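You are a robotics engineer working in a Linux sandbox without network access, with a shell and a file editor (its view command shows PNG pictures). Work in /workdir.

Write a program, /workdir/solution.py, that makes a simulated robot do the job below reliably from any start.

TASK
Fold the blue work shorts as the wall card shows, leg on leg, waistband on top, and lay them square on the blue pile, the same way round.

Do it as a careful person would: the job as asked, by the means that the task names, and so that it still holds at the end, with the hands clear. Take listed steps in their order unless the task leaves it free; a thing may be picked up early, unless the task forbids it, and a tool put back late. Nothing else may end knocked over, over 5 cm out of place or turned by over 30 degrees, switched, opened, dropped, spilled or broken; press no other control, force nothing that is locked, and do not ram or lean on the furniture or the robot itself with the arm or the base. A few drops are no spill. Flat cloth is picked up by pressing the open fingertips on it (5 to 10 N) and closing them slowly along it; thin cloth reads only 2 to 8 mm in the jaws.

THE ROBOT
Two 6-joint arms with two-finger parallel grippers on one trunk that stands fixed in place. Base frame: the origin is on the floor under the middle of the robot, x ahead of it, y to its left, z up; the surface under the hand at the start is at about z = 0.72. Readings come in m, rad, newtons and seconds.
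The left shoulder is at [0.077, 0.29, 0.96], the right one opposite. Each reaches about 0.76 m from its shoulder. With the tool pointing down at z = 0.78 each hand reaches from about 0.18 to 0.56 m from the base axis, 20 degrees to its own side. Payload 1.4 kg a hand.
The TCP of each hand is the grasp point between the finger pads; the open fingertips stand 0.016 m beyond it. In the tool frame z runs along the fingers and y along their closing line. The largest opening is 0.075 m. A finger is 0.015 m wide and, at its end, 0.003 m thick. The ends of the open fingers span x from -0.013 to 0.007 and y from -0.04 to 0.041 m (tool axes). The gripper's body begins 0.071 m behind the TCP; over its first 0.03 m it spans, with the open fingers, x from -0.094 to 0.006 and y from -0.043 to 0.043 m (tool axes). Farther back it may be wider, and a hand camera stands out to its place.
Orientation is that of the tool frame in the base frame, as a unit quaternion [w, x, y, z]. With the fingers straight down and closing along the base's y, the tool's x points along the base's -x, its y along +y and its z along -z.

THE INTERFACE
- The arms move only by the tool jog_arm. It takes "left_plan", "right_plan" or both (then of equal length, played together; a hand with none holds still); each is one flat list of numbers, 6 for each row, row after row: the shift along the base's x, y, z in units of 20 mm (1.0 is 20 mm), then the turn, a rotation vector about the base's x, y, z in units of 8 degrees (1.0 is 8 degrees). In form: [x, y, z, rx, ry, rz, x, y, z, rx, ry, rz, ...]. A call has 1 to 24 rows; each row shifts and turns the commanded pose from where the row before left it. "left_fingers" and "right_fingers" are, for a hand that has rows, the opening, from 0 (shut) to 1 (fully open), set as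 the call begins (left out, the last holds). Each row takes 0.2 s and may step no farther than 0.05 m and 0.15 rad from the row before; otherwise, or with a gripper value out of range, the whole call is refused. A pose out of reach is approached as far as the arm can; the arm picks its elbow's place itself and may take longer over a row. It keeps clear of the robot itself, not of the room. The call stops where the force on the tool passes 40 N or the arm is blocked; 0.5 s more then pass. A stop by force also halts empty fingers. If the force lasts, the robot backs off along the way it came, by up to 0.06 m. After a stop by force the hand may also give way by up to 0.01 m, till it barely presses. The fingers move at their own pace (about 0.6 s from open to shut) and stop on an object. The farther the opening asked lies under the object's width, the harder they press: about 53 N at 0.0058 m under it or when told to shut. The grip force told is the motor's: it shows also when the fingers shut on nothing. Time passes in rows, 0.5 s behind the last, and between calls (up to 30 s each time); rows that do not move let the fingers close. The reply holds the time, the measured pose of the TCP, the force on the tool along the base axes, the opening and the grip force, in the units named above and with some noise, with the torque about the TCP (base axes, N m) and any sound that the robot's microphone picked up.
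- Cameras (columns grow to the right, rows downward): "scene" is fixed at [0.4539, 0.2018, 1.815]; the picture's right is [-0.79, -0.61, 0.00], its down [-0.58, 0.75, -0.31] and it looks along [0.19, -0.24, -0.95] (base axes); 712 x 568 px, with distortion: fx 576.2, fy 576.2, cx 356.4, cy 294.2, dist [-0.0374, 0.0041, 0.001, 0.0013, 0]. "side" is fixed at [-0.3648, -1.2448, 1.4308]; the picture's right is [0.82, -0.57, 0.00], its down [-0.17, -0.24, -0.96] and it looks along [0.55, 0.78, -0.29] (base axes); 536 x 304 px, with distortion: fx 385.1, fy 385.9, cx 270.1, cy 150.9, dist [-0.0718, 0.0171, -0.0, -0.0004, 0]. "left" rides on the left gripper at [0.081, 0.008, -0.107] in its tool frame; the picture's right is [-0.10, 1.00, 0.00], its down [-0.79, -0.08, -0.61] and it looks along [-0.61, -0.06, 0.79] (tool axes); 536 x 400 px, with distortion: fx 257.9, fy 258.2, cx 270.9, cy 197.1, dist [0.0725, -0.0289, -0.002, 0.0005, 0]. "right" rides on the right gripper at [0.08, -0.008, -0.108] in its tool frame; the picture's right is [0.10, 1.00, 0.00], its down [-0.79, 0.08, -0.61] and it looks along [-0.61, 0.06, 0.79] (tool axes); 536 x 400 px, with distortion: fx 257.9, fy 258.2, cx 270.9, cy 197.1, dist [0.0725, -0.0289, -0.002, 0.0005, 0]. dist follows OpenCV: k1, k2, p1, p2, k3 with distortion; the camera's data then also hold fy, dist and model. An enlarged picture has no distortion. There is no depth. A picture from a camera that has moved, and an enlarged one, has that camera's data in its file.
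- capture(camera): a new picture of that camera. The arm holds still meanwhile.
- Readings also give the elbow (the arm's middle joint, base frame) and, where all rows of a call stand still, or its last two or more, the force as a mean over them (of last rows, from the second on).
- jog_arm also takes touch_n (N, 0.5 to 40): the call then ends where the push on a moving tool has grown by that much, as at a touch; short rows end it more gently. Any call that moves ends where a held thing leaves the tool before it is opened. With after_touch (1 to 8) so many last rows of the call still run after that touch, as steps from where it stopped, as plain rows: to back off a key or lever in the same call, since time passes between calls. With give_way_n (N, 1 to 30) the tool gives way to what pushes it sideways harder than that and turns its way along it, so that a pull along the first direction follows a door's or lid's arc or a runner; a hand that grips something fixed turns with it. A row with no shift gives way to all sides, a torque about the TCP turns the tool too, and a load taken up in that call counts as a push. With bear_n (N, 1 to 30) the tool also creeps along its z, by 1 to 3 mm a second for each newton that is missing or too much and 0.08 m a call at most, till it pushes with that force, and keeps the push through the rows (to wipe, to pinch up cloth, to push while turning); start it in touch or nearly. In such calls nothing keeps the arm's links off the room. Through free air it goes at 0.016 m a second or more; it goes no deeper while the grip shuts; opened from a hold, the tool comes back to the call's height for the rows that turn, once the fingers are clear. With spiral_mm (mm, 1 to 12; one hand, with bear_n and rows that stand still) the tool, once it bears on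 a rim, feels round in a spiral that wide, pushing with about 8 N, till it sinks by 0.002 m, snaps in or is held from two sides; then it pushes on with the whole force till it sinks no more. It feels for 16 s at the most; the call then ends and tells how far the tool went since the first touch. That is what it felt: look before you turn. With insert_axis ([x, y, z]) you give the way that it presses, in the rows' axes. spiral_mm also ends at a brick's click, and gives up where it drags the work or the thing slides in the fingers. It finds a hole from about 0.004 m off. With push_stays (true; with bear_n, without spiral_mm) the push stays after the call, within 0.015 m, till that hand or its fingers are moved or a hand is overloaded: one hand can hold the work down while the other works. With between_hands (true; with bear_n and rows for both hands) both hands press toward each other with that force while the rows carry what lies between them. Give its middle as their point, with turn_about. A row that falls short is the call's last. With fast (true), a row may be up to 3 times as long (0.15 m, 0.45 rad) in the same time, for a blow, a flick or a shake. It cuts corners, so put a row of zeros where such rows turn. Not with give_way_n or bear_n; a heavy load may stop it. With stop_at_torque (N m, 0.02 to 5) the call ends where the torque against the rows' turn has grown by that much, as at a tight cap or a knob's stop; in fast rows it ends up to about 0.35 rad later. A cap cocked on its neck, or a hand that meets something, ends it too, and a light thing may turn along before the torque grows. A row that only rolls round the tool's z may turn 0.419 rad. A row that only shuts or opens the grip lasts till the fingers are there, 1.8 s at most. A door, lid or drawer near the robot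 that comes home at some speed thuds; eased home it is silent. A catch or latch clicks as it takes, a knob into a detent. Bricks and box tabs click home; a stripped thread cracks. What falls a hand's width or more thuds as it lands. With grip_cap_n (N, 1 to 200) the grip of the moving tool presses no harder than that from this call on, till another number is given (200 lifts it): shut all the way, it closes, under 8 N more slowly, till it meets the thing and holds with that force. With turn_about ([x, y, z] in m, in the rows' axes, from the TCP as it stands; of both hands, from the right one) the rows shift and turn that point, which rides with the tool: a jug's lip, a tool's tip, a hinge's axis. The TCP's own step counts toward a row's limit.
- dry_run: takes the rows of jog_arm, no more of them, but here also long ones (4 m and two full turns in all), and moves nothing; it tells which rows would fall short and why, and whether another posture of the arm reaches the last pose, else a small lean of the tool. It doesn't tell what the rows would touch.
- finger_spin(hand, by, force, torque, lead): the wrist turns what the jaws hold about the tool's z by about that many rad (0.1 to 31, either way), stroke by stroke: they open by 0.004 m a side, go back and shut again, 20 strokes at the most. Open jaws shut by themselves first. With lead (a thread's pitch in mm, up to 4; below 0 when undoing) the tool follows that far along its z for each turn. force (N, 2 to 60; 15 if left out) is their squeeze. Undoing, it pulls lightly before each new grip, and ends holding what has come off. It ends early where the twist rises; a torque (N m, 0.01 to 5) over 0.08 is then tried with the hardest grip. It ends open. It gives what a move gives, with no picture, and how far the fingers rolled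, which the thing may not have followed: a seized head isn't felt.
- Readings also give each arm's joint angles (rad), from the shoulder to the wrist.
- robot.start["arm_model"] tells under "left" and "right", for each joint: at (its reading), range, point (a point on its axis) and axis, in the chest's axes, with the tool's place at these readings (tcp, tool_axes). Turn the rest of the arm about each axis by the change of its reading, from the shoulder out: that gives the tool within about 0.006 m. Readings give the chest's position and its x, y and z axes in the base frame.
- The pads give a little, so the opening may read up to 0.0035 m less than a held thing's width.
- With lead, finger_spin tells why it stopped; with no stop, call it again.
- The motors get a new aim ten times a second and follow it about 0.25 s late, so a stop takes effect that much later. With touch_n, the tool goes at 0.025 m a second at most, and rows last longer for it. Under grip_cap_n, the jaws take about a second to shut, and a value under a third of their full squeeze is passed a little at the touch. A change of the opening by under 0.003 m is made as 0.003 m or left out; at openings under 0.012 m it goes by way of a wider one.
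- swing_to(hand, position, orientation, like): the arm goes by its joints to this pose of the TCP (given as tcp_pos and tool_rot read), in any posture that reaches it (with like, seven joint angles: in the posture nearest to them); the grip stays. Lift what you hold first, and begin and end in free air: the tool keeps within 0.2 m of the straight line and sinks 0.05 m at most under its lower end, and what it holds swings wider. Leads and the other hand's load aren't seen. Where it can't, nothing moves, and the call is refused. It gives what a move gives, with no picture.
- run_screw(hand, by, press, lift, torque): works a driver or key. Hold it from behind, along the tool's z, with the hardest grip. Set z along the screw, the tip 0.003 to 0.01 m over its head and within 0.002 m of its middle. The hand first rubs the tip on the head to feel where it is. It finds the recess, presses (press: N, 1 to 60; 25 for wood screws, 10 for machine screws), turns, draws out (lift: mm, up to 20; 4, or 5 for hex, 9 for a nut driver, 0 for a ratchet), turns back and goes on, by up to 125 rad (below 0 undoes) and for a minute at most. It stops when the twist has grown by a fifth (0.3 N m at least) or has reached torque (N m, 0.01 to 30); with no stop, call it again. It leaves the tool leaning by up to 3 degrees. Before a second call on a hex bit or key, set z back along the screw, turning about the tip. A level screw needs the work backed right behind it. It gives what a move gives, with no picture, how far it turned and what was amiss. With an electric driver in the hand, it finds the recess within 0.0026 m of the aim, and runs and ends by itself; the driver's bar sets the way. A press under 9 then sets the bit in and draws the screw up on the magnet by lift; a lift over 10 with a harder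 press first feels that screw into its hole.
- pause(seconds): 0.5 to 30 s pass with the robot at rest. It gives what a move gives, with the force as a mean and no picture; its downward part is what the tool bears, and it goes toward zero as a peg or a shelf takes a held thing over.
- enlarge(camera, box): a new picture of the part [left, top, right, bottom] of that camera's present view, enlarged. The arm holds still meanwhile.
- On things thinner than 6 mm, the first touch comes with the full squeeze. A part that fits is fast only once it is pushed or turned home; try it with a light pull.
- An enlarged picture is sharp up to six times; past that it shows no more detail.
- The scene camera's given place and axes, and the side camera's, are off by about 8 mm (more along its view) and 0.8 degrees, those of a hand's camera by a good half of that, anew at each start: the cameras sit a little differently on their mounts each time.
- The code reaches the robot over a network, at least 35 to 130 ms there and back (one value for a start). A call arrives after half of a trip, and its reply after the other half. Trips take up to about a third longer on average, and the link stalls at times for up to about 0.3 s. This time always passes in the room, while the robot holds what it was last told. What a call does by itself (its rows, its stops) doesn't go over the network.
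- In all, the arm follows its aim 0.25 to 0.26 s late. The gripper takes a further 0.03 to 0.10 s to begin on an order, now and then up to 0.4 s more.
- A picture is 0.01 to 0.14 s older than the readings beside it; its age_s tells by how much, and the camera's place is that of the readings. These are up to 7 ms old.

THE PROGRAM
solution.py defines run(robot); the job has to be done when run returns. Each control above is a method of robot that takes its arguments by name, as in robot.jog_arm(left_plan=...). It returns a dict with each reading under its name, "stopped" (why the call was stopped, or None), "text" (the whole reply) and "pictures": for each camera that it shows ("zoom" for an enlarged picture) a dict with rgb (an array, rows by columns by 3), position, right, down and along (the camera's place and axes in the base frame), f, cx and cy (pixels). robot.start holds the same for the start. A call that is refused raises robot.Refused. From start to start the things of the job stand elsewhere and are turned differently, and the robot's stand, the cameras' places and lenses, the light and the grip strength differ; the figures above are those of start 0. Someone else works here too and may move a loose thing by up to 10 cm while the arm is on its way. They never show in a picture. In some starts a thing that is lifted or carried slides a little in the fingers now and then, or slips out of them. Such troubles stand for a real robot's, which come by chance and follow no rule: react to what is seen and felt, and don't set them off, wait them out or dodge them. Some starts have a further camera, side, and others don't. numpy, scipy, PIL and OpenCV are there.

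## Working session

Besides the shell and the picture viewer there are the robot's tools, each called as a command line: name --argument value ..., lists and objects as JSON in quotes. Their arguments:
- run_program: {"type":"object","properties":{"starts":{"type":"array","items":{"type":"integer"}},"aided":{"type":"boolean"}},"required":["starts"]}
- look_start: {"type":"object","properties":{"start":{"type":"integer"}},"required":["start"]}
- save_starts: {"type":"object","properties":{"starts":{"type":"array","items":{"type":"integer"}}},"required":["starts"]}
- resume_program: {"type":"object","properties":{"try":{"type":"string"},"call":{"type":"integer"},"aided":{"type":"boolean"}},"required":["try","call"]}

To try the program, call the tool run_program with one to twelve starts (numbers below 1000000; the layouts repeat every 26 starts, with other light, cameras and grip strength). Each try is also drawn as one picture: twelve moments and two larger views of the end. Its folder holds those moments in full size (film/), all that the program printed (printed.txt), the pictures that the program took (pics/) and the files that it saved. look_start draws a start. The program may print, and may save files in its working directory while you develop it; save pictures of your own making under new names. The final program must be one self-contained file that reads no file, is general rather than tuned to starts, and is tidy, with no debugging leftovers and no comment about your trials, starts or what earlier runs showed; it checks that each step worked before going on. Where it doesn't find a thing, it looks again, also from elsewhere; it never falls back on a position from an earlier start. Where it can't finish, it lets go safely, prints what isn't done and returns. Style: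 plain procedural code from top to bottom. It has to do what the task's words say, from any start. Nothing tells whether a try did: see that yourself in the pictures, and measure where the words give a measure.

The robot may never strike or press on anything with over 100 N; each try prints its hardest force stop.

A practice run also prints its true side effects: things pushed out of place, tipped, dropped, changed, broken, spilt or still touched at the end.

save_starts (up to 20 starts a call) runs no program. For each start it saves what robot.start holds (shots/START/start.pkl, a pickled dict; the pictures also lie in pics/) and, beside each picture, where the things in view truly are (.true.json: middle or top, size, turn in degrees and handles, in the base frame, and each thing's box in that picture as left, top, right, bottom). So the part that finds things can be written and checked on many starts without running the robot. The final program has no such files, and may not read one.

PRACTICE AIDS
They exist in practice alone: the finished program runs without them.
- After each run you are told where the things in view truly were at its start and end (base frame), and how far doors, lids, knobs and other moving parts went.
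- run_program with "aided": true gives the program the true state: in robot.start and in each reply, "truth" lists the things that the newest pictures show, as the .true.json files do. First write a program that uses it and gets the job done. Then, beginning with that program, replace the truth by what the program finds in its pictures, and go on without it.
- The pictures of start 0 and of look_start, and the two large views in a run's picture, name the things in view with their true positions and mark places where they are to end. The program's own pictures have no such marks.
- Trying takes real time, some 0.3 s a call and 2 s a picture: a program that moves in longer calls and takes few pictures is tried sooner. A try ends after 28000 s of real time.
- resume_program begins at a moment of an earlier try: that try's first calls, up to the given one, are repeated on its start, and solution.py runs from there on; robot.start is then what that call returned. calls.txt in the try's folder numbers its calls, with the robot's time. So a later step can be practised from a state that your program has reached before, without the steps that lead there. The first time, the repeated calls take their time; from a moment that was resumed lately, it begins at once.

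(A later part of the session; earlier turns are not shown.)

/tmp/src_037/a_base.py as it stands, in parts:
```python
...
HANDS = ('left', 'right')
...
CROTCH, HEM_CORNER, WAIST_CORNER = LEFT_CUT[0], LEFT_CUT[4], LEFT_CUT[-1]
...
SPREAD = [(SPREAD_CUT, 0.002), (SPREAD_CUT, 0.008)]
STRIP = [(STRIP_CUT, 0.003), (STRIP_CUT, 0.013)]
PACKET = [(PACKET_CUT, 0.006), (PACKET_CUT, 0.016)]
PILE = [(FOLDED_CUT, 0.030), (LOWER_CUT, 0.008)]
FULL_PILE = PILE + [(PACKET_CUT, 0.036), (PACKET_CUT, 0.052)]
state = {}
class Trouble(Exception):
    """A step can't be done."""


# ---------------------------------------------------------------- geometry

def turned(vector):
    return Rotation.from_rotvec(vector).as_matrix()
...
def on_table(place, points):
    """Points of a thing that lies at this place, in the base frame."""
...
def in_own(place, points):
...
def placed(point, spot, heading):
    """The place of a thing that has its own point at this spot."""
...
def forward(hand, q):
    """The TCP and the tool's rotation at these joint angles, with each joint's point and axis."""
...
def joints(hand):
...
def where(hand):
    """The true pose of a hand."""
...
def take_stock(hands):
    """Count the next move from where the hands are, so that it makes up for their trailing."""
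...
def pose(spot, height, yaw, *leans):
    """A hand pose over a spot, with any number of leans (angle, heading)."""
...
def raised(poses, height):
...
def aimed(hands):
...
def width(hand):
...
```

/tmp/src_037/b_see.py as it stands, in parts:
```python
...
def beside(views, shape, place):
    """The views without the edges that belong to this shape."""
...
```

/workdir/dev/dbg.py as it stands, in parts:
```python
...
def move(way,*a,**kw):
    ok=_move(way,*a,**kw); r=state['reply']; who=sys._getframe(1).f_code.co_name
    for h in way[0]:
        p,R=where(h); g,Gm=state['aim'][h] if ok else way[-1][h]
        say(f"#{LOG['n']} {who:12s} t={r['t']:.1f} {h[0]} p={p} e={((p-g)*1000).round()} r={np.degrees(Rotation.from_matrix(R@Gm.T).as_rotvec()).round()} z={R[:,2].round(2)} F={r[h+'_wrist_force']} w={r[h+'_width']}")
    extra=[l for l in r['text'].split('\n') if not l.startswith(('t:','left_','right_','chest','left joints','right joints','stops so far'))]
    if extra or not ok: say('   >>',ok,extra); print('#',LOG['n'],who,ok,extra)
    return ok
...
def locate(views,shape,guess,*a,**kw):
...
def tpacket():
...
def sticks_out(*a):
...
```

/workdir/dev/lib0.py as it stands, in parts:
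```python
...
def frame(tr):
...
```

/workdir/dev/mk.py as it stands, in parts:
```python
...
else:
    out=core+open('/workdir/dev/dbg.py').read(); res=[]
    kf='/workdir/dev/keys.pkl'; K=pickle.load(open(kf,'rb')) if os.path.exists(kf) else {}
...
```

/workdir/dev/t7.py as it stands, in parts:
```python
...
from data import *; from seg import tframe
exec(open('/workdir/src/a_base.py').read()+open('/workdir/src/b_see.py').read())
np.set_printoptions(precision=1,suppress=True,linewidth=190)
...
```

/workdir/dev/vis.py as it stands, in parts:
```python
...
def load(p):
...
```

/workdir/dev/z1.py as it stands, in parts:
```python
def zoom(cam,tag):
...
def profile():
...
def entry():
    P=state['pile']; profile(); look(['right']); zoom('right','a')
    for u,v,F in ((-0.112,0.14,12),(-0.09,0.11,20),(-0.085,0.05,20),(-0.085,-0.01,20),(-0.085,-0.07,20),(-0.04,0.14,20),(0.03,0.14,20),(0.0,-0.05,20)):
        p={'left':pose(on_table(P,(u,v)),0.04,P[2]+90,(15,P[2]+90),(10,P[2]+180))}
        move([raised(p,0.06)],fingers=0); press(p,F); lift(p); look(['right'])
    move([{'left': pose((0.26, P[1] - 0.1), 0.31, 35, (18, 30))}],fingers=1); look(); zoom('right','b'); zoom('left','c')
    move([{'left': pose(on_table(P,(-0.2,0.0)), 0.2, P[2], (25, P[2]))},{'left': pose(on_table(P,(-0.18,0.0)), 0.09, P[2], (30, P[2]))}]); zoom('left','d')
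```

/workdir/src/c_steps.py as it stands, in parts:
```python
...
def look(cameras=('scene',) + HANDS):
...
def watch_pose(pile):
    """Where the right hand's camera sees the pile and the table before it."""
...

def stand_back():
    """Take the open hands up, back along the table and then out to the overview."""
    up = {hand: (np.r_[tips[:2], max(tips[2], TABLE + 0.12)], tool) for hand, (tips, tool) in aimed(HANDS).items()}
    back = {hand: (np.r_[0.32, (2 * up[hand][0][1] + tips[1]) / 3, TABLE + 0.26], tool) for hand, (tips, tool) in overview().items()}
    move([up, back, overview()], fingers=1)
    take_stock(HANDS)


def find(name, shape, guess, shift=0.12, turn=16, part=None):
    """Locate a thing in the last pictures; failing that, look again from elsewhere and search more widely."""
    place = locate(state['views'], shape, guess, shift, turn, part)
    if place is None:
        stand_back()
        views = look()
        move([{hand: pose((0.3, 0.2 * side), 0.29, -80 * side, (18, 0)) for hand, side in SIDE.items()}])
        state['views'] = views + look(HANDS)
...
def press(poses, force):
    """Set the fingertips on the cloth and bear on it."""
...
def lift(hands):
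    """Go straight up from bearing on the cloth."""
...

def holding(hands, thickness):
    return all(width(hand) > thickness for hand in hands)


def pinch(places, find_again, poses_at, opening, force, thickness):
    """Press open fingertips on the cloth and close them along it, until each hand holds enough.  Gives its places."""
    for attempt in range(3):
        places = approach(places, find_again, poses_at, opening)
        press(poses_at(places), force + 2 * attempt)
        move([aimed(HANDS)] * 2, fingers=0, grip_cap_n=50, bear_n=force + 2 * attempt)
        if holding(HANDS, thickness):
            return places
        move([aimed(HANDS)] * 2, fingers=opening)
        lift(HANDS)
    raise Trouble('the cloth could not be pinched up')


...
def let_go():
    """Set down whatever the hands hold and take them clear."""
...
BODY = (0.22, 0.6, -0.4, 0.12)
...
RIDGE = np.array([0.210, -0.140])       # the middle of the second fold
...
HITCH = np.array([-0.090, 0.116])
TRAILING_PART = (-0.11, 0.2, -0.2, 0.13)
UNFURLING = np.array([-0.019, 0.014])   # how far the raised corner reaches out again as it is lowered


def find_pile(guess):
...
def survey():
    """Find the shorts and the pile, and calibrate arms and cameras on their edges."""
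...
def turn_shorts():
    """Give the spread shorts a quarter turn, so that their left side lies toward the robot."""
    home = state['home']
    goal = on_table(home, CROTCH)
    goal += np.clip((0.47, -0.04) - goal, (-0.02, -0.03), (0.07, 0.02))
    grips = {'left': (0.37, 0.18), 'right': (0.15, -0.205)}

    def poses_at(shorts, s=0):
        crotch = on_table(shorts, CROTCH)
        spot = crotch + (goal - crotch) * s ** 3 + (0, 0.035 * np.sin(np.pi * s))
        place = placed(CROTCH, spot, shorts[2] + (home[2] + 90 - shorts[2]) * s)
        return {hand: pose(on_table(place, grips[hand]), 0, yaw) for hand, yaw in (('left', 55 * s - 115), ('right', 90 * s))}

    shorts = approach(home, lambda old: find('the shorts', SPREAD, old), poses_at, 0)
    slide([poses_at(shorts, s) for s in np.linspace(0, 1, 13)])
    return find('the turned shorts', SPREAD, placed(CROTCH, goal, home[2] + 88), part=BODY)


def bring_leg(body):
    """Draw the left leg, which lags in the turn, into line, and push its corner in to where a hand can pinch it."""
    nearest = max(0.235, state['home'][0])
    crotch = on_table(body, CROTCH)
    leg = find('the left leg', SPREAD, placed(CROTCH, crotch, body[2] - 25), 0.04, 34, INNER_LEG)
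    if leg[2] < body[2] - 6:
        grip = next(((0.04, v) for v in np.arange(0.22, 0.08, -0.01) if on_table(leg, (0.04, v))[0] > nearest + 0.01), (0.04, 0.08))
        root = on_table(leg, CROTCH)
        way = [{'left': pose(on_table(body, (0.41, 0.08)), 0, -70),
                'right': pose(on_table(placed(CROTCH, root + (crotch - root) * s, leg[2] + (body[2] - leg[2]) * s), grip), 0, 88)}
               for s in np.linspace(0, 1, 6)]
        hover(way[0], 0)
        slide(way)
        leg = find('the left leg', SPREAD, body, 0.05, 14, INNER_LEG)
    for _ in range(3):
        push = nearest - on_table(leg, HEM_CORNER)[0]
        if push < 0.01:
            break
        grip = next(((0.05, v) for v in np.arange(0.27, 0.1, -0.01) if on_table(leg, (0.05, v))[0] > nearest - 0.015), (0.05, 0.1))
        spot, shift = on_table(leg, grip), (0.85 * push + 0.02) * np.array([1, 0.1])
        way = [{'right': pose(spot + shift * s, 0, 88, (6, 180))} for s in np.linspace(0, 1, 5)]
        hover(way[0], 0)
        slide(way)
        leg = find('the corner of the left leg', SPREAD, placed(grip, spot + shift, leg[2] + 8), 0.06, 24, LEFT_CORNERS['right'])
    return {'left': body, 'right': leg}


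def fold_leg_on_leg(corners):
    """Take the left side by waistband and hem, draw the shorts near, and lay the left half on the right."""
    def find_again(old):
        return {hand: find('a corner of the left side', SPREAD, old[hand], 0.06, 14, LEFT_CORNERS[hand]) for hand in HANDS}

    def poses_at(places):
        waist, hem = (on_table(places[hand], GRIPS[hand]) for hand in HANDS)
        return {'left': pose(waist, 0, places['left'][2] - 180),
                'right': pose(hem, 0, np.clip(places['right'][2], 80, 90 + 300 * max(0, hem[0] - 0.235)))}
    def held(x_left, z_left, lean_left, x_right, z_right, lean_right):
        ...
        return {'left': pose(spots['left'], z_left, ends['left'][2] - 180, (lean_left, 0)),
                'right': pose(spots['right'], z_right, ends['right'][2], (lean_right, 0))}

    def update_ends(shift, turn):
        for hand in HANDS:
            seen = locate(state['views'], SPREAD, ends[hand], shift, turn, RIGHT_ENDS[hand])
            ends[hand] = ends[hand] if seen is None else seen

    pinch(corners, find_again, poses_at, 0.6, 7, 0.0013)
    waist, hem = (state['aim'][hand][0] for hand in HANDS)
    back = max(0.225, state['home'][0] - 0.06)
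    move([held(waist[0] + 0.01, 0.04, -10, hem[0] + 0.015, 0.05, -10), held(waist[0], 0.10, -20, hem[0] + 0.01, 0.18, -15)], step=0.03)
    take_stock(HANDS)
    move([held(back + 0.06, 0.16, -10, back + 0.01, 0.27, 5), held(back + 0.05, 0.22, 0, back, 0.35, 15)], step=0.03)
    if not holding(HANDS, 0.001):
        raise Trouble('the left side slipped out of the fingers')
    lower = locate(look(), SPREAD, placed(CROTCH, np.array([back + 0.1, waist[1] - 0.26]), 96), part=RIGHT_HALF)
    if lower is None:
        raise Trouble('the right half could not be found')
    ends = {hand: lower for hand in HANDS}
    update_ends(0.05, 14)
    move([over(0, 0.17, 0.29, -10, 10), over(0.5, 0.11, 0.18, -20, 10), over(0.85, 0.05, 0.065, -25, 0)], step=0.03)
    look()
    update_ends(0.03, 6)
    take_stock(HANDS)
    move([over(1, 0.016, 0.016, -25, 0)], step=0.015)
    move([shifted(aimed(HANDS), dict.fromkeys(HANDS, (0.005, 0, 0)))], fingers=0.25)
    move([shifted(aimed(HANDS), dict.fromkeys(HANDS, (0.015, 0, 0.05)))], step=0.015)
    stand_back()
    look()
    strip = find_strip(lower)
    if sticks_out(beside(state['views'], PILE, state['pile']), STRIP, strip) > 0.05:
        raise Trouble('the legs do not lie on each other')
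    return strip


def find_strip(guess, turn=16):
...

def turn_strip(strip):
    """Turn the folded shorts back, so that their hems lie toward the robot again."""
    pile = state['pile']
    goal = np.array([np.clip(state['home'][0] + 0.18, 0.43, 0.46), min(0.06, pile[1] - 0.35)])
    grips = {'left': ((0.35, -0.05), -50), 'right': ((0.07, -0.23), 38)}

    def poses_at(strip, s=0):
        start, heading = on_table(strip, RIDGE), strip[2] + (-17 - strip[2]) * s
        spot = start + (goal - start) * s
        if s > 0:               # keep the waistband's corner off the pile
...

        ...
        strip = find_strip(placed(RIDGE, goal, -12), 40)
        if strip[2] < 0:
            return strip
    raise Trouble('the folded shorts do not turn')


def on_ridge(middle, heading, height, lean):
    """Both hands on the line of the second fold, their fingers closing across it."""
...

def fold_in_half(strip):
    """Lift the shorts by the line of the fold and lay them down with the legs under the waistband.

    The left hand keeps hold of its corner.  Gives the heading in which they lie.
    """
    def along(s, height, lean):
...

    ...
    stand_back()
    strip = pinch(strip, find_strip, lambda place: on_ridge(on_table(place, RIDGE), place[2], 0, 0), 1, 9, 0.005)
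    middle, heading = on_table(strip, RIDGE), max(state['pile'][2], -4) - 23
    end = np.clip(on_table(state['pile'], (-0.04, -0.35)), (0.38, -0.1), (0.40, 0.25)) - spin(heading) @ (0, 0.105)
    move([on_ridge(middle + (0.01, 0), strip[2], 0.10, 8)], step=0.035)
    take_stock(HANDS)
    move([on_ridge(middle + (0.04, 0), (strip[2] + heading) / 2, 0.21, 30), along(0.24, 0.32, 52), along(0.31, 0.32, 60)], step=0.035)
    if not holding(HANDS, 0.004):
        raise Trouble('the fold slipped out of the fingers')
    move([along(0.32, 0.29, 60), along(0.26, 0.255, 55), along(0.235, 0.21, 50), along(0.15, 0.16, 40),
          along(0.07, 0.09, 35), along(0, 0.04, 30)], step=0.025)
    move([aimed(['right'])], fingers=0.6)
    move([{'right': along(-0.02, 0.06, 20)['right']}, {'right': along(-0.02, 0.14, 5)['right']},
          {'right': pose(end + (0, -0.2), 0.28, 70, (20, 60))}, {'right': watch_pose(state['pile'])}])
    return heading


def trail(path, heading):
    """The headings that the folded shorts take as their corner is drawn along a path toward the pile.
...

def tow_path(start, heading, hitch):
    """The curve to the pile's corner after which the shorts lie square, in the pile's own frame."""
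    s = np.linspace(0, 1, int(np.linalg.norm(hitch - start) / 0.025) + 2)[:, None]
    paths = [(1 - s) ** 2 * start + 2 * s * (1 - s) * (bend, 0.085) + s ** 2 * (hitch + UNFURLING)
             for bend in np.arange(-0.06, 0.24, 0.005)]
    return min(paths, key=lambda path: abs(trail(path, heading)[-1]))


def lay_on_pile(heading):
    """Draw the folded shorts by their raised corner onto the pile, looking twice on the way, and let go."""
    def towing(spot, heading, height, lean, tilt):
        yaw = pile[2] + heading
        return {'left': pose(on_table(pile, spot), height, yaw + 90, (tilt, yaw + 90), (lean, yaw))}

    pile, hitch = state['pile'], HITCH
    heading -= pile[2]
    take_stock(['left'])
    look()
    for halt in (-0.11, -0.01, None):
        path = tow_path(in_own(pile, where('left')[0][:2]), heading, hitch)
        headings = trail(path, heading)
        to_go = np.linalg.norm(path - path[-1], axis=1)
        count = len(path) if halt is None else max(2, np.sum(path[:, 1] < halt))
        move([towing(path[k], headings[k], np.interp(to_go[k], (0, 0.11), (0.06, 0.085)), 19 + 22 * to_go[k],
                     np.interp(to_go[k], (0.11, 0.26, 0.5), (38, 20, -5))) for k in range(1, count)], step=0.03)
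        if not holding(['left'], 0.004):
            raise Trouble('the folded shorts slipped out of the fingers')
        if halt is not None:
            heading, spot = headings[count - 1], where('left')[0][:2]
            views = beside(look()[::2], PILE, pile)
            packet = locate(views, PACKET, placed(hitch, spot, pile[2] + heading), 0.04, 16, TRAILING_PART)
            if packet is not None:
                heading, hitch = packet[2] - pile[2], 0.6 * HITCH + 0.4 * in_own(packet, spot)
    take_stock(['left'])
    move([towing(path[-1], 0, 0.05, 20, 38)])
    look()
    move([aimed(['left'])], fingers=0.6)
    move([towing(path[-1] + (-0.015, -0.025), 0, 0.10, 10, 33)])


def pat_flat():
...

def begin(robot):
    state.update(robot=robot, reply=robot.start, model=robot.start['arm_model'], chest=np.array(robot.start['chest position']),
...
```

View /workdir/out/a.png

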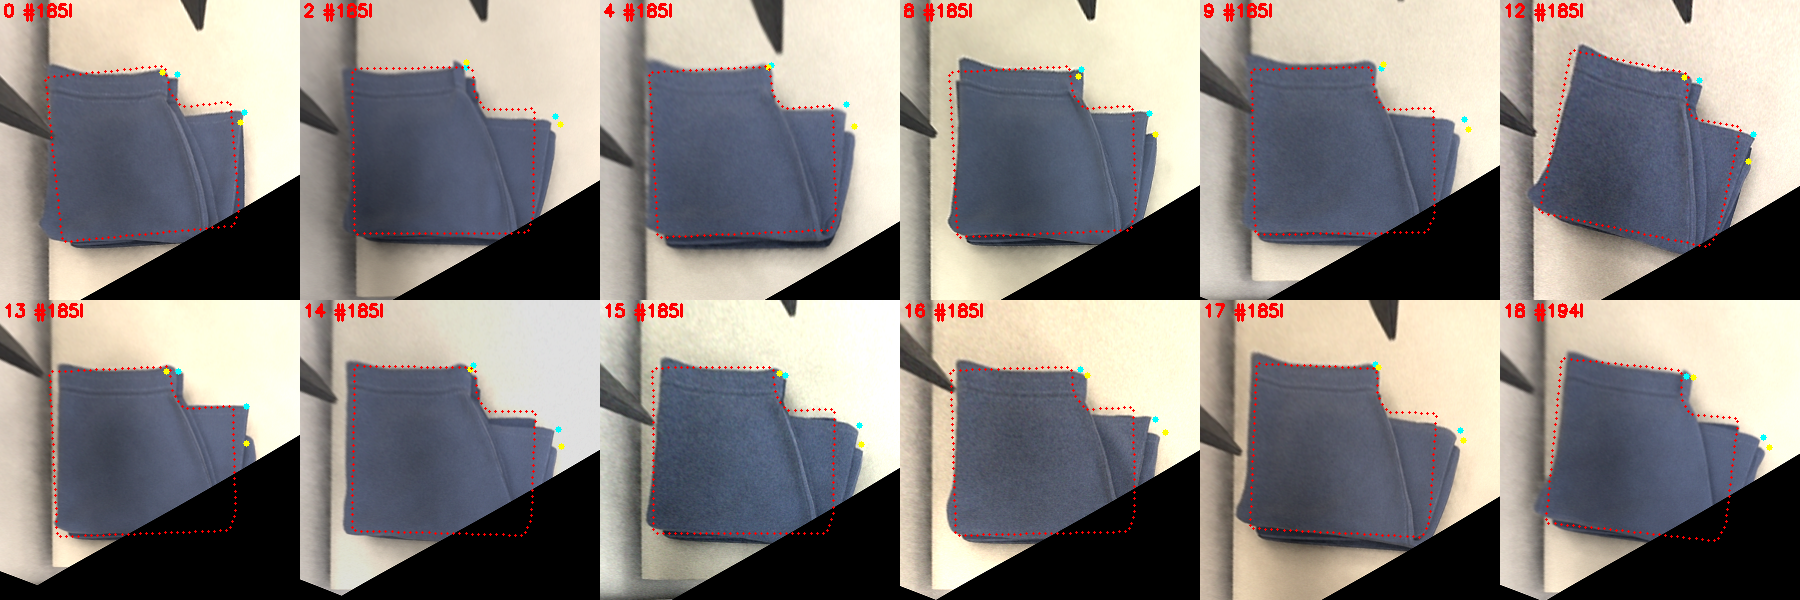

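```bash
cd /workdir && grep -E "^#16[2-8] " runs/046_start9/log.txt | cut -c1-170; cat > dev/k13.py <<'EOF'
exec(open('/workdir/dev/off.py').read())
import re
for r in sys.argv[1:]:
    L=pickle.load(open(f'/workdir/runs/{r}/log.pkl','rb')); T=open(f'/workdir/runs/{r}/log.txt').read().split('\n')
    n=[int(l[1:].split()[0]) for l in T if re.match(r'#\d+ pat_flat',l)][0]
    for k in (n-7,n-2,n-1,n,n+2,n+4):
        st,last,fr=L['states'][k]; state.update(st,reply=last); q=joints('left'); tcp,R,pts,ax=forward('left',q+state['errors']['left'][:6])
        print(r,k-n,'wall',(state['home'][1]+0.75).round(3),'tips',where('left')[0],'elbow',pts[2],'wrist',pts[3],pts[4],'q',q.round(2))
EOF
python dev/k13.py 046_start9 046_start16 046_start4 046_start13
```

```text
#162 lay_on_pile  t=204.9 l p=[0.231 0.722 0.815] e=[-15.  10.  -5.] r=[2. 2. 3.] z=[ 0.07  0.59 -0.81] F=[-0.2, 2.4, -1.5] w=0.045
#163 pat_flat     t=206.3 l p=[0.252 0.715 0.83 ] e=[-20.   4.   5.] r=[2. 3. 1.] z=[-0.15  0.23 -0.96] F=[-5.1, -9.6, 0.2] w=0.0
#164 press        t=207.3 l p=[0.255 0.715 0.828] e=[-17.   5.  65.] r=[2. 3. 1.] z=[-0.15  0.24 -0.96] F=[1.0, 2.8, -0.4] w=0.0
#165 press        t=209.3 l p=[0.253 0.72  0.823] e=[-1.  5. -5.] r=[ 0. -0. -1.] z=[-0.14  0.25 -0.96] F=[-4.4, -8.1, 4.5] w=0.0
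#166 lift         t=211.0 l p=[0.244 0.699 0.859] e=[-11. -16. -49.] r=[-5.  3. -1.] z=[-0.19  0.16 -0.97] F=[2.2, 2.6, 0.5] w=0.0
#167 pat_flat     t=212.0 l p=[0.273 0.663 0.822] e=[-1.  3. -3.] r=[ 1. -0.  0.] z=[-0.09  0.21 -0.97] F=[2.6, 5.3, -0.4] w=0.0
#168 press        t=213.6 l p=[0.274 0.662 0.768] e=[0. 2. 5.] r=[ 0. -0.  0.] z=[-0.09  0.21 -0.97] F=[1.8, 2.8, 1.4] w=0.0
046_start9 -7 wall 0.767 tips [0.274 0.728 0.78 ] elbow [0.125 0.452 1.181] wrist [0.193 0.612 0.998] [0.224 0.684 0.968] q [-1.16  0.52  2.1  -0.28  1.55  0.56]
046_start9 -2 wall 0.767 tips [0.249 0.748 0.773] elbow [0.123 0.46  1.176] wrist [0.183 0.613 0.985] [0.212 0.687 0.959] q [-1.19  0.55  2.13 -0.38  1.64  0.56]
046_start9 -1 wall 0.767 tips [0.231 0.722 0.815] elbow [0.114 0.425 1.197] wrist [0.195 0.612 1.048] [0.224 0.681 1.01 ] q [-1.16  0.4   2.05 -0.    1.75  0.49]
046_start9 0 wall 0.767 tips [0.252 0.715 0.83 ] elbow [0.158 0.487 1.142] wrist [0.272 0.705 1.09 ] [0.295 0.749 1.022] q [-1.08  0.75  1.28  0.88  1.83  0.52]
046_start9 2 wall 0.767 tips [0.253 0.72  0.823] elbow [0.159 0.489 1.139] wrist [0.273 0.707 1.082] [0.296 0.752 1.015] q [-1.08  0.77  1.28  0.85  1.82  0.51]
046_start9 4 wall 0.767 tips [0.273 0.663 0.822] elbow [0.158 0.457 1.166] wrist [0.284 0.659 1.083] [0.31  0.701 1.015] q [-1.01  0.62  1.54  0.77  1.78  0.6 ]
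046_start16 -7 wall 0.757 tips [0.251 0.678 0.776] elbow [0.113 0.424 1.198] wrist [0.173 0.562 0.996] [0.204 0.634 0.965] q [-1.17  0.41  2.33 -0.36  1.54  0.55]
046_start16 -2 wall 0.757 tips [0.229 0.701 0.772] elbow [0.112 0.433 1.194] wrist [0.164 0.566 0.986] [0.193 0.64  0.959] q [-1.2   0.45  2.33 -0.44  1.62  0.56]
046_start16 -1 wall 0.757 tips [0.212 0.677 0.819] elbow [0.098 0.388 1.213] wrist [0.176 0.566 1.052] [0.206 0.634 1.014] q [-1.16  0.26  2.25 -0.03  1.74  0.51]
046_start16 0 wall 0.757 tips [0.233 0.674 0.828] elbow [0.14  0.45  1.177] wrist [0.251 0.659 1.087] [0.275 0.704 1.021] q [-1.09  0.57  1.61  0.74  1.81  0.54]
046_start16 2 wall 0.757 tips [0.245 0.664 0.757] elbow [0.157 0.477 1.151] wrist [0.26  0.664 1.017] [0.283 0.706 0.948] q [-1.07  0.73  1.65  0.59  1.75  0.52]
046_start16 4 wall 0.757 tips [0.249 0.611 0.826] elbow [0.136 0.419 1.195] wrist [0.26  0.61  1.086] [0.286 0.651 1.018] q [-1.    0.44  1.82  0.71  1.75  0.61]
046_start4 -7 wall 0.825 tips [0.37  0.749 0.78 ] elbow [0.172 0.469 1.151] wrist [0.282 0.635 0.996] [0.325 0.7   0.966] q [-0.96  0.77  1.71 -0.05  1.7   0.69]
046_start4 -2 wall 0.825 tips [0.334 0.776 0.779] elbow [0.164 0.474 1.15 ] wrist [0.265 0.643 0.992] [0.306 0.711 0.964] q [-1.01  0.77  1.72 -0.1   1.81  0.69]
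046_start4 -1 wall 0.825 tips [0.317 0.748 0.813] elbow [0.161 0.456 1.166] wrist [0.282 0.644 1.049] [0.322 0.705 1.008] q [-0.98  0.68  1.61  0.29  1.9   0.65]
046_start4 0 wall 0.825 tips [0.336 0.745 0.826] elbow [0.202 0.506 1.09 ] wrist [0.345 0.713 1.084] [0.376 0.758 1.02 ] q [-0.95  1.06  0.78  1.09  1.9   0.66]
046_start4 2 wall 0.825 tips [0.357 0.734 0.764] elbow [0.214 0.518 1.054] wrist [0.359 0.722 1.024] [0.389 0.764 0.958] q [-0.93  1.21  0.72  1.04  1.8   0.65]
046_start4 4 wall 0.825 tips [0.36  0.683 0.828] elbow [0.21  0.486 1.108] wrist [0.368 0.681 1.089] [0.398 0.718 1.02 ] q [-0.87  0.98  0.91  1.14  1.81  0.73]
046_start13 -7 wall 0.658 tips [0.239 0.589 0.779] elbow [0.097 0.367 1.218] wrist [0.155 0.474 0.997] [0.192 0.543 0.967] q [-1.09  0.26  2.62 -0.39  1.58  0.63]
046_start13 -2 wall 0.658 tips [0.211 0.606 0.768] elbow [0.101 0.383 1.214] wrist [0.146 0.474 0.983] [0.181 0.545 0.955] q [-1.13  0.32  2.65 -0.5   1.68  0.63]
046_start13 -1 wall 0.658 tips [0.194 0.581 0.814] elbow [0.07  0.317 1.224] wrist [0.16  0.475 1.05 ] [0.196 0.539 1.009] q [-1.07  0.04  2.53  0.06  1.8   0.6 ]
046_start13 0 wall 0.658 tips [0.211 0.585 0.823] elbow [0.118 0.391 1.209] wrist [0.234 0.575 1.082] [0.26  0.616 1.013] q [-1.02  0.38  1.96  0.74  1.82  0.62]
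046_start13 2 wall 0.658 tips [0.227 0.579 0.765] elbow [0.138 0.42  1.194] wrist [0.241 0.577 1.026] [0.267 0.617 0.957] q [-1.01  0.52  2.01  0.55  1.75  0.62]
046_start13 4 wall 0.658 tips [0.233 0.528 0.828] elbow [0.108 0.36  1.218] wrist [0.244 0.529 1.088] [0.273 0.565 1.018] q [-0.91  0.26  2.09  0.75  1.75  0.72]
```

View /workdir/runs/046_start9/film.png

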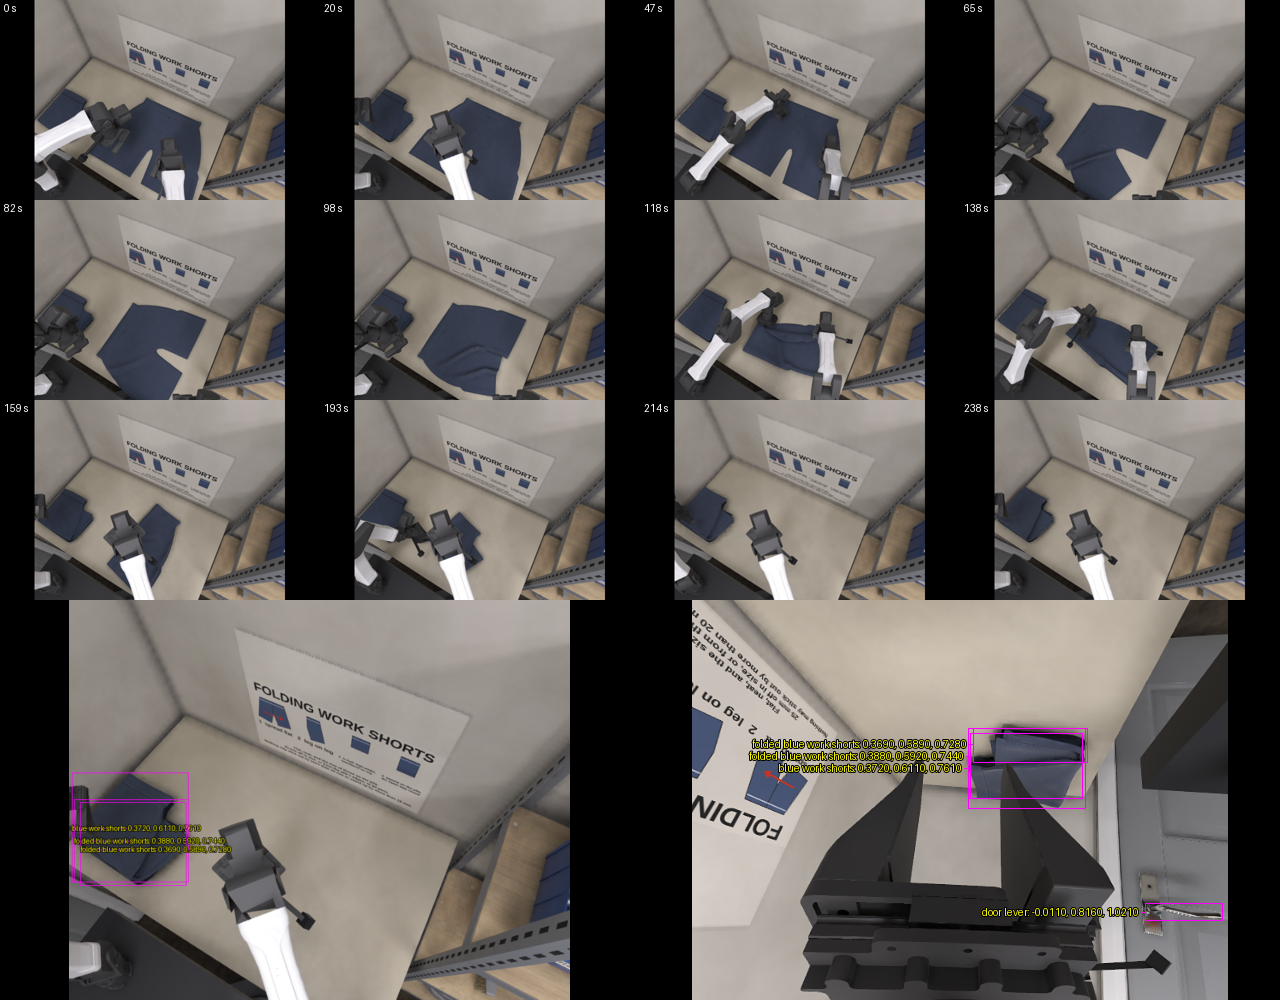

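```bash
cd /workdir && python - <<'EOF'
p='src/a_base.py'; s=open(p).read()
def rep(a,b):
    global s
    assert s.count(a)==1,(s.count(a),a); s=s.replace(a,b)
rep('''    """A step can't be done."""
''','''    """A step can't be done."""


class Slip(Trouble):
    """The cloth has left the fingers."""
''')
open(p,'w').write(s)
p='src/c_steps.py'; s=open(p).read()
rep('''def holding(hands, thickness):
    return all(width(hand) > thickness for hand in hands)
''','''def carry(way, step, thickness):
    """Move hands that hold cloth, and make sure that they still do."""
    arrived = move(way, step=step)
    if any(width(hand) < thickness for hand in way[0]):
        raise Slip('the cloth slipped out of the fingers')
    if not arrived and any(np.linalg.norm(where(hand)[0] - tips) > 0.08 for hand, (tips, _) in way[-1].items()):
        raise Trouble('a hand was stopped on its way')
''')
rep('''        press(poses_at(places), force + 2 * attempt)
        move([aimed(HANDS)] * 2, fingers=0, grip_cap_n=50, bear_n=force + 2 * attempt)
        if holding(HANDS, thickness):
            return places
        move([aimed(HANDS)] * 2, fingers=opening)
        lift(HANDS)
''','''        poses = poses_at(places)
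        press(poses, force + 2 * attempt)
        move([aimed(poses)] * 2, fingers=0, grip_cap_n=50, bear_n=force + 2 * attempt)
        if all(width(hand) > thickness for hand in poses):
            return places
        move([aimed(poses)] * 2, fingers=opening)
        lift(poses)
''')
rep('''    stand_back()


# ---------------------------------------------------------------- the steps''','''    stand_back()


def persist(step):
    """Do a step.  After a slip, set the cloth down and begin the step anew from fresh pictures."""
    for _ in range(2):
        try:
            return step()
        except Slip:
            let_go()
            look()
    return step()


# ---------------------------------------------------------------- the steps''')
rep('''    return find('the turned shorts', SPREAD, placed(CROTCH, goal, home[2] + 88), part=BODY)
''','''    state['shorts'] = placed(CROTCH, goal, home[2] + 88)
''')
rep('''def bring_leg(body):
    """Draw the left leg, which lags in the turn, into line, and push its corner in to where a hand can pinch it."""
    nearest = max(0.235, state['home'][0])
''','''def bring_leg():
    """Draw the left leg, which lags in the turn, into line, and push its corner in to where a hand can pinch it.

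    Gives the places of the parts that the hands are to pinch.
    """
    body = find('the turned shorts', SPREAD, state['shorts'], part=BODY)
    nearest = max(0.235, state['home'][0])
''')
rep("def fold_leg_on_leg(corners):","def fold_leg_on_leg():")
rep("    pinch(corners, find_again, poses_at, 0.6, 7, 0.0013)","    pinch(bring_leg(), find_again, poses_at, 0.6, 7, 0.0013)")
rep('''    move([held(waist[0] + 0.01, 0.04, -10, hem[0] + 0.015, 0.05, -10), held(waist[0], 0.10, -20, hem[0] + 0.01, 0.18, -15)], step=0.03)
    take_stock(HANDS)
    move([held(back + 0.06, 0.16, -10, back + 0.01, 0.27, 5), held(back + 0.05, 0.22, 0, back, 0.35, 15)], step=0.03)
    if not holding(HANDS, 0.001):
        raise Trouble('the left side slipped out of the fingers')
''','''    carry([held(waist[0] + 0.01, 0.04, -10, hem[0] + 0.015, 0.05, -10), held(waist[0], 0.10, -20, hem[0] + 0.01, 0.18, -15)], 0.03, 0.001)
    take_stock(HANDS)
    carry([held(back + 0.06, 0.16, -10, back + 0.01, 0.27, 5), held(back + 0.05, 0.22, 0, back, 0.35, 15)], 0.03, 0.001)
''')
rep('''    strip = find_strip(lower)
    if sticks_out(beside(state['views'], PILE, state['pile']), STRIP, strip) > 0.05:
        raise Trouble('the legs do not lie on each other')
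    return strip
''','''    state['shorts'] = find_strip(lower)
    if sticks_out(beside(state['views'], PILE, state['pile']), STRIP, state['shorts']) > 0.04:
        raise Trouble('the legs do not lie on each other')
''')
rep("def turn_strip(strip):","def turn_strip():")
rep("    pile = state['pile']\n    goal = np.array([np.clip","    pile, strip = state['pile'], state['shorts']\n    goal = np.array([np.clip")
rep('''        if strip[2] < 0:
            return strip
''','''        if strip[2] < 0:
            state['shorts'] = strip
            return
''')
rep('''def fold_in_half(strip):
    """Lift the shorts by the line of the fold and lay them down with the legs under the waistband.

    The left hand keeps hold of its corner.  Gives the heading in which they lie.
    """''','''def fold_in_half():
    """Lift the shorts by the line of the fold and lay them down with the legs under the waistband.

    The left hand keeps hold of its corner.
    """''')
rep("strip = pinch(strip, find_strip, lambda place: on_ridge(on_table(place, RIDGE), place[2], 0, 0), 1, 9, 0.005)",
    "strip = pinch(state['shorts'], find_strip, lambda place: on_ridge(on_table(place, RIDGE), place[2] + 1.2, 0, 0), 1, 9, 0.005)")
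rep('''    move([on_ridge(middle + (0.01, 0), strip[2], 0.10, 8)], step=0.035)
    take_stock(HANDS)
    move([on_ridge(middle + (0.04, 0), (strip[2] + heading) / 2, 0.21, 30), along(0.24, 0.32, 52), along(0.31, 0.32, 60)], step=0.035)
    if not holding(HANDS, 0.004):
        raise Trouble('the fold slipped out of the fingers')
    move([along(0.32, 0.29, 60), along(0.26, 0.255, 55), along(0.235, 0.21, 50), along(0.15, 0.16, 40),
          along(0.07, 0.09, 35), along(0, 0.04, 30)], step=0.025)
''','''    carry([on_ridge(middle + (0.01, 0), strip[2], 0.10, 8)], 0.035, 0.004)
    take_stock(HANDS)
    carry([on_ridge(middle + (0.04, 0), (strip[2] + heading) / 2, 0.21, 30), along(0.24, 0.32, 52), along(0.31, 0.32, 60)], 0.035, 0.004)
    carry([along(0.32, 0.29, 60), along(0.26, 0.255, 55), along(0.235, 0.21, 50), along(0.15, 0.16, 40),
           along(0.07, 0.09, 35), along(0, 0.04, 30)], 0.025, 0.004)
''')
rep('''{'right': watch_pose(state['pile'])}])
    return heading
''','''{'right': watch_pose(state['pile'])}])
    state['shorts'] = placed(HITCH, where('left')[0][:2], heading)
''')
a=s.index("def tow_path("); b=s.index("def begin(")
s=s[:a]+'''def tow_path(start, heading, hitch):
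    """The curve to the pile's corner after which the shorts lie square, in the pile's own frame."""
    s = np.linspace(0, 1, int(np.linalg.norm(hitch - start) / 0.025) + 2)[:, None]
    paths = [(1 - s) ** 2 * start + 2 * s * (1 - s) * (bend, 0.085) + s ** 2 * (hitch + UNFURLING)
             for bend in np.arange(-0.06, 0.24, 0.005)]
    return min(paths, key=lambda path: abs(trail(path, heading)[-1] - SQUARE))


def find_packet(guess):
    return find('the folded shorts', PACKET, guess, 0.08, 20, TRAILING_PART)


def lay_on_pile():
    """Draw the folded shorts by their raised corner onto the pile, looking twice on the way, and let go."""
    def towing(spot, heading, height, lean, tilt):
        yaw = pile[2] + heading
        return {'left': pose(on_table(pile, spot), height, yaw + 90, (tilt, yaw + 90), (lean, yaw))}

    def corner_grip(packet):
        spot = in_own(pile, on_table(packet, HITCH - (0.015, 0)))
        return towing(spot, packet[2] - pile[2], 0.035 if spot[1] > -0.16 else 0.005, 0, 10)

    pile, hitch = state['pile'], HITCH
    if width('left') > 0.02:
        move([{'right': watch_pose(pile)}])
        state['shorts'] = pinch(find_packet(state['shorts']), find_packet, corner_grip, 1, 9, 0.005)
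        lift(['left'])
    moved = locate(beside(look(), PACKET, state['shorts']), PILE, pile)
    if moved is not None and np.linalg.norm(moved[:2] - pile[:2]) > 0.015:
        pile = state['pile'] = moved
    heading = state['shorts'][2] - pile[2]
    take_stock(['left'])
    for halt in (-0.11, -0.01, None):
        path = tow_path(in_own(pile, where('left')[0][:2]), heading, hitch)
        headings = trail(path, heading)
        to_go = np.linalg.norm(path - path[-1], axis=1)
        count = len(path) if halt is None else max(2, np.sum(path[:, 1] < halt))
        move([towing(path[k], headings[k], np.interp(to_go[k], (0, 0.11), (0.06, 0.085)), 19 + 22 * to_go[k],
                     np.interp(to_go[k], (0.11, 0.26, 0.5), (38, 20, -5))) for k in range(1, count)], step=0.03)
        spot = where('left')[0][:2]
        heading = headings[np.linalg.norm(on_table(pile, path) - spot, axis=1).argmin()]
        state['shorts'] = placed(hitch, spot, pile[2] + heading)
        if width('left') < 0.004:
            raise Slip('the folded shorts slipped out of the fingers')
        if halt is not None:
            packet = locate(beside(look(['scene', 'right']), PILE, pile), PACKET, state['shorts'], 0.04, 16, TRAILING_PART)
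            if packet is not None:
                heading, hitch = packet[2] - pile[2], 0.6 * HITCH + 0.4 * in_own(packet, spot)
    take_stock(['left'])
    move([towing(path[-1], 0, 0.05, 20, 38)])
    move([aimed(['left'])], fingers=0.6)
    move([towing(path[-1] + (-0.015, -0.025), 0, 0.10, 10, 38)])


def pat_flat():
    """Press the roll of the fold down, with the wrist leaning away from the wall; then look at the pile."""
    pile = state['pile']
    take_stock(['left'])
    for v in (0.11, 0.06, 0.01, -0.04, -0.09):
        pat = {'left': pose(on_table(pile, (-0.1, v)), 0.045, pile[2] + 90, (20 + 100 * v, pile[2] + 90))}
        move([raised(pat, 0.05)], fingers=0)
        move([raised(pat, -0.03), raised(pat, -0.03), raised(pat, 0.05)], step=0.02)
    move([{'left': pose((0.26, pile[1] - 0.1), 0.31, 35, (18, 30))}], fingers=1)
    if sticks_out(look(), FULL_PILE, pile) > 0.025:
        raise Trouble('the shorts stick out over the pile')


def run(robot):
    begin(robot)
    to_do = ['folding leg on leg', 'folding in half', 'laying square on the pile']
    try:
        survey()
        turn_shorts()
        persist(fold_leg_on_leg)
        to_do.pop(0)
        turn_strip()
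        persist(fold_in_half)
        to_do.pop(0)
        persist(lay_on_pile)
        pat_flat()
        print('The shorts lie folded on the pile.')
    except (Trouble, robot.Refused) as trouble:
        print(f'Not done: {", ".join(to_do)}; {trouble}.')
        let_go()


'''+s[b:]
rep('''UNFURLING = np.array([-0.019, 0.014])   # how far the raised corner reaches out again as it is lowered
''','''UNFURLING = np.array([-0.019, 0.014])   # how far the raised corner reaches out again as it is lowered
SQUARE = 3.3                            # the heading of the trailing part when the whole lies square
''')
open(p,'w').write(s)
p='dev/dbg.py'; s=open(p).read()
rep("who=sys._getframe(1).f_code.co_name\n","who=sys._getframe(1+(sys._getframe(1).f_code.co_name=='carry')).f_code.co_name\n")
open(p,'w').write(s)
EOF
cat > dev/z4.py <<'EOF'
def entry():
    P=state['pile']; look(['right'])
    global move
    m=move
    def move(way,*a,**kw):
        if len(way)==3:
            m(way[:2],*a,**kw); r=m(way[2:],*a,**kw); look(['right']); tpacket(); return r
        return m(way,*a,**kw)
    pat_flat()
EOF
python dev/mk.py dev dev/z4.py 046_start12:162 046_start9:162 037_start4:165
```

```text
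(no output)
```

resume_program --try "046_start12" --call 162 --aided true

```text
start 12: the program ran to its end; ended at 225 s after 25 calls; force stops 0; side effects: none; picture: runs/047_start12/film.png
truly, at the start (base frame, m): blue work shorts middle [0.421, -0.055, 0.723], its own corners (two of the hem, then the upper outer ends) [[0.183, 0.262, 0.726], [0.183, -0.372, 0.726], [0.662, -0.254, 0.727], [0.662, 0.139, 0.731]], the middle of its top edge [0.663, -0.055, 0.722], 100% lying open; folded blue work shorts middle [0.412, 0.443, 0.744], turned -100.0 degrees; folded blue work shorts middle [0.397, 0.454, 0.728], turned -103.0 degrees
truly, at the end (base frame, m): blue work shorts middle [0.393, 0.47, 0.761], its own corners (two of the hem, then the upper outer ends) [[0.391, 0.286, 0.75], [0.436, 0.28, 0.756], [0.521, 0.366, 0.757], [0.526, 0.389, 0.771]], the middle of its top edge [0.568, 0.558, 0.755], 32% lying open; folded blue work shorts middle [0.412, 0.443, 0.744], turned -100.0 degrees; folded blue work shorts middle [0.397, 0.454, 0.728], turned -103.0 degrees
truly, parts that move: door lever turns from 0 (shut) to 40 (open) degrees: -0 at the start, -0 to -0 on the way, -0 at the end
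```

resume_program --try "046_start9" --call 162 --aided true

```text
start 9: the program ran to its end; ended at 231 s after 25 calls; force stops 0; side effects: none; picture: runs/048_start9/film.png
truly, at the start (base frame, m): blue work shorts middle [0.496, 0.024, 0.723], its own corners (two of the hem, then the upper outer ends) [[0.252, 0.336, 0.726], [0.264, -0.298, 0.726], [0.741, -0.17, 0.727], [0.733, 0.223, 0.731]], the middle of its top edge [0.738, 0.028, 0.722], 100% lying open
truly, at the end (base frame, m): blue work shorts middle [0.373, 0.611, 0.761], its own corners (two of the hem, then the upper outer ends) [[0.418, 0.42, 0.738], [0.434, 0.427, 0.756], [0.516, 0.558, 0.754], [0.523, 0.556, 0.765]], the middle of its top edge [0.522, 0.747, 0.766], 32% lying open; folded blue work shorts middle [0.388, 0.592, 0.744], turned -88.0 degrees; folded blue work shorts middle [0.369, 0.589, 0.728], turned -91.0 degrees; door lever middle [-0.011, 0.816, 1.021], turned to -0.0 degrees (shut 0.0, open 40.0)
truly, parts that move: door lever turns from 0 (shut) to 40 (open) degrees: -0 at the start, -0 to -0 on the way, -0 at the end
```

```bash
cd /workdir; for d in $(ls -d runs/* | tail -2); do echo $d; grep -E "LAYERS" $d/log.txt | sed 's/.*edges/edges/'; grep -E " l p=" $d/log.txt | awk 'NR%3==2' | cut -c1-150; done
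```

```text
runs/047_start12
edges [-17.   0.  -5.   7.] heading -1.1 top 0.794
edges [-17.   0.  -4.   9.] heading -1.1 top 0.787
edges [-17.   0.  -4.   9.] heading -1.1 top 0.785
edges [-17.   0.  -4.  10.] heading -1.2 top 0.785
edges [-17.   0.  -4.  10.] heading -1.2 top 0.785
edges [-17.   0.  -4.  10.] heading -1.2 top 0.785
edges [-17.   0.  -4.  10.] heading -1.2 top 0.785
#165 move         t=203.1 l p=[0.337 0.577 0.764] e=[ 2.  6. 29.] r=[ 2.  0. -0.] z=[ 0.09  0.53 -0.84] F=[-5.5, -6.6, 19.9] w=0.0
#169 move         t=207.7 l p=[0.328 0.527 0.762] e=[ 2.  6. 27.] r=[ 1.  0. -1.] z=[ 0.08  0.45 -0.89] F=[-6.3, -5.8, 22.2] w=0.0
#173 move         t=212.3 l p=[0.319 0.477 0.761] e=[ 2.  4. 26.] r=[ 1.  0. -1.] z=[ 0.06  0.37 -0.93] F=[-6.3, -5.0, 26.1] w=0.0
#177 move         t=216.8 l p=[0.311 0.427 0.76 ] e=[ 2.  4. 25.] r=[ 1.  0. -1.] z=[ 0.05  0.28 -0.96] F=[-6.4, -2.4, 27.3] w=0.0
#181 move         t=221.3 l p=[0.302 0.376 0.758] e=[ 2.  2. 23.] r=[ 0.  0. -1.] z=[ 0.03  0.2  -0.98] F=[-4.8, -0.9, 26.9] w=0.0
runs/048_start9
edges [  2. -14.  -1.  -6.] heading -2.1 top 0.785
edges [  2. -14.   0.  -4.] heading -2.3 top 0.781
edges [  1. -14.   0.  -4.] heading -2.3 top 0.781
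edges [  1. -14.   0.  -4.] heading -2.3 top 0.781
edges [  1. -14.   0.  -4.] heading -2.3 top 0.781
edges [  1. -14.   0.  -4.] heading -2.3 top 0.781
edges [  1. -14.   0.  -4.] heading -2.3 top 0.781
#165 move         t=208.4 l p=[0.274 0.722 0.761] e=[ 3.  7. 26.] r=[ 2.  0. -0.] z=[-0.02  0.54 -0.84] F=[-1.7, -3.9, 9.9] w=0.0
#169 move         t=213.0 l p=[0.275 0.672 0.76 ] e=[ 2.  7. 25.] r=[ 1. -0. -0.] z=[-0.01  0.46 -0.89] F=[-2.3, -3.8, 11.6] w=0.0
#173 move         t=217.7 l p=[0.277 0.622 0.759] e=[ 1.  7. 24.] r=[ 1. -0. -0.] z=[-0.01  0.38 -0.92] F=[-2.5, -2.8, 14.0] w=0.0
#177 move         t=222.3 l p=[0.278 0.57  0.759] e=[ 0.  5. 24.] r=[ 1.  0. -1.] z=[-0.01  0.29 -0.96] F=[-2.5, -2.5, 15.4] w=0.0
#181 move         t=226.8 l p=[0.28  0.519 0.758] e=[ 0.  4. 23.] r=[ 1.  0. -0.] z=[-0.01  0.21 -0.98] F=[-3.9, -2.8, 16.5] w=0.0
```

```bash
cd /workdir && python - <<'EOF'
p='src/c_steps.py'; s=open(p).read()
def rep(a,b):
    global s
    assert s.count(a)==1,(s.count(a),a); s=s.replace(a,b)
rep("(0.11, 0.06, 0.01, -0.04, -0.09)","(0.13, 0.085, 0.035, -0.025, -0.085)")
rep("(20 + 100 * v, pile[2] + 90)","(22 + 125 * v, pile[2] + 90)")
rep("move([raised(pat, -0.03), raised(pat, -0.03), raised(pat, 0.05)], step=0.02)","move([raised(pat, -0.023), raised(pat, -0.023), raised(pat, 0.05)], step=0.02)")
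open(p,'w').write(s)
z=open('dev/z1.py').read(); open('dev/zoom.py','w').write(z[:z.index('def entry')])
s=open('dev/z4.py').read()
rep("P=state['pile']; look(['right'])","P=state['pile']; profile(); look(['right']); zoom('right','a')")
s+='''    zoom('right','b'); zoom('left','c')
    move([{'left': pose(on_table(P,(-0.15,0.05)), 0.2, P[2], (25, P[2]))},{'left': pose(on_table(P,(-0.13,0.05)), 0.11, P[2], (25, P[2]))}]); zoom('left','d')
'''
open('dev/z4.py','w').write(s)
open('dev/zs.py','w').write('''import cv2,numpy as np,glob,sys
fs=sorted(glob.glob(sys.argv[1]+'/z_*.png')); ims=[]
for f in fs:
    im=cv2.imread(f); im=cv2.convertScaleAbs(im,alpha=220/np.percentile(im,90)); s=min(700/im.shape[1],450/im.shape[0]); im=cv2.resize(im,None,fx=s,fy=s); c=np.zeros((451,701,3),np.uint8); c[:im.shape[0],:im.shape[1]]=im; ims.append(c)
cv2.imwrite('/workdir/out/a.png',np.vstack([np.hstack(ims[:2]),np.hstack(ims[2:])]))
''')
EOF
python dev/mk.py dev dev/zoom.py dev/z4.py 046_start12:162 046_start9:162 037_start4:165
```

```text
(no output)
```

resume_program --try "046_start12" --call 162 --aided true

```text
start 12: the program ran to its end; ended at 229 s after 35 calls; force stops 0; side effects: none; picture: runs/049_start12/film.png
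truly, at the start (base frame, m): blue work shorts middle [0.421, -0.055, 0.723], its own corners (two of the hem, then the upper outer ends) [[0.183, 0.262, 0.726], [0.183, -0.372, 0.726], [0.662, -0.254, 0.727], [0.662, 0.139, 0.731]], the middle of its top edge [0.663, -0.055, 0.722], 100% lying open; folded blue work shorts middle [0.412, 0.443, 0.744], turned -100.0 degrees; folded blue work shorts middle [0.397, 0.454, 0.728], turned -103.0 degrees
truly, at the end (base frame, m): blue work shorts middle [0.393, 0.47, 0.761], its own corners (two of the hem, then the upper outer ends) [[0.391, 0.286, 0.75], [0.435, 0.28, 0.756], [0.521, 0.366, 0.757], [0.525, 0.389, 0.771]], the middle of its top edge [0.568, 0.558, 0.755], 32% lying open; folded blue work shorts middle [0.412, 0.443, 0.744], turned -100.0 degrees; folded blue work shorts middle [0.397, 0.454, 0.728], turned -103.0 degrees
truly, parts that move: door lever turns from 0 (shut) to 40 (open) degrees: -0 at the start, -0 to -0 on the way, -0 at the end
```

```bash
cd /workdir; for d in $(ls -d runs/* | tail -1); do echo $d; grep -E "LAYERS" $d/log.txt | sed 's/.*edges/edges/'; python dev/zs.py $d; done
```

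```text
runs/049_start12
edges [-17.   0.  -5.   7.] heading -1.1 top 0.794
edges [-17.   0.  -4.  10.] heading -1.1 top 0.784
edges [-19.   0.  -4.   9.] heading -1.4 top 0.783
edges [-19.   0.  -4.   9.] heading -1.4 top 0.783
edges [-19.   0.  -4.   9.] heading -1.4 top 0.783
edges [-19.   0.  -4.   9.] heading -1.4 top 0.783
edges [-19.   0.  -4.   9.] heading -1.4 top 0.783
```

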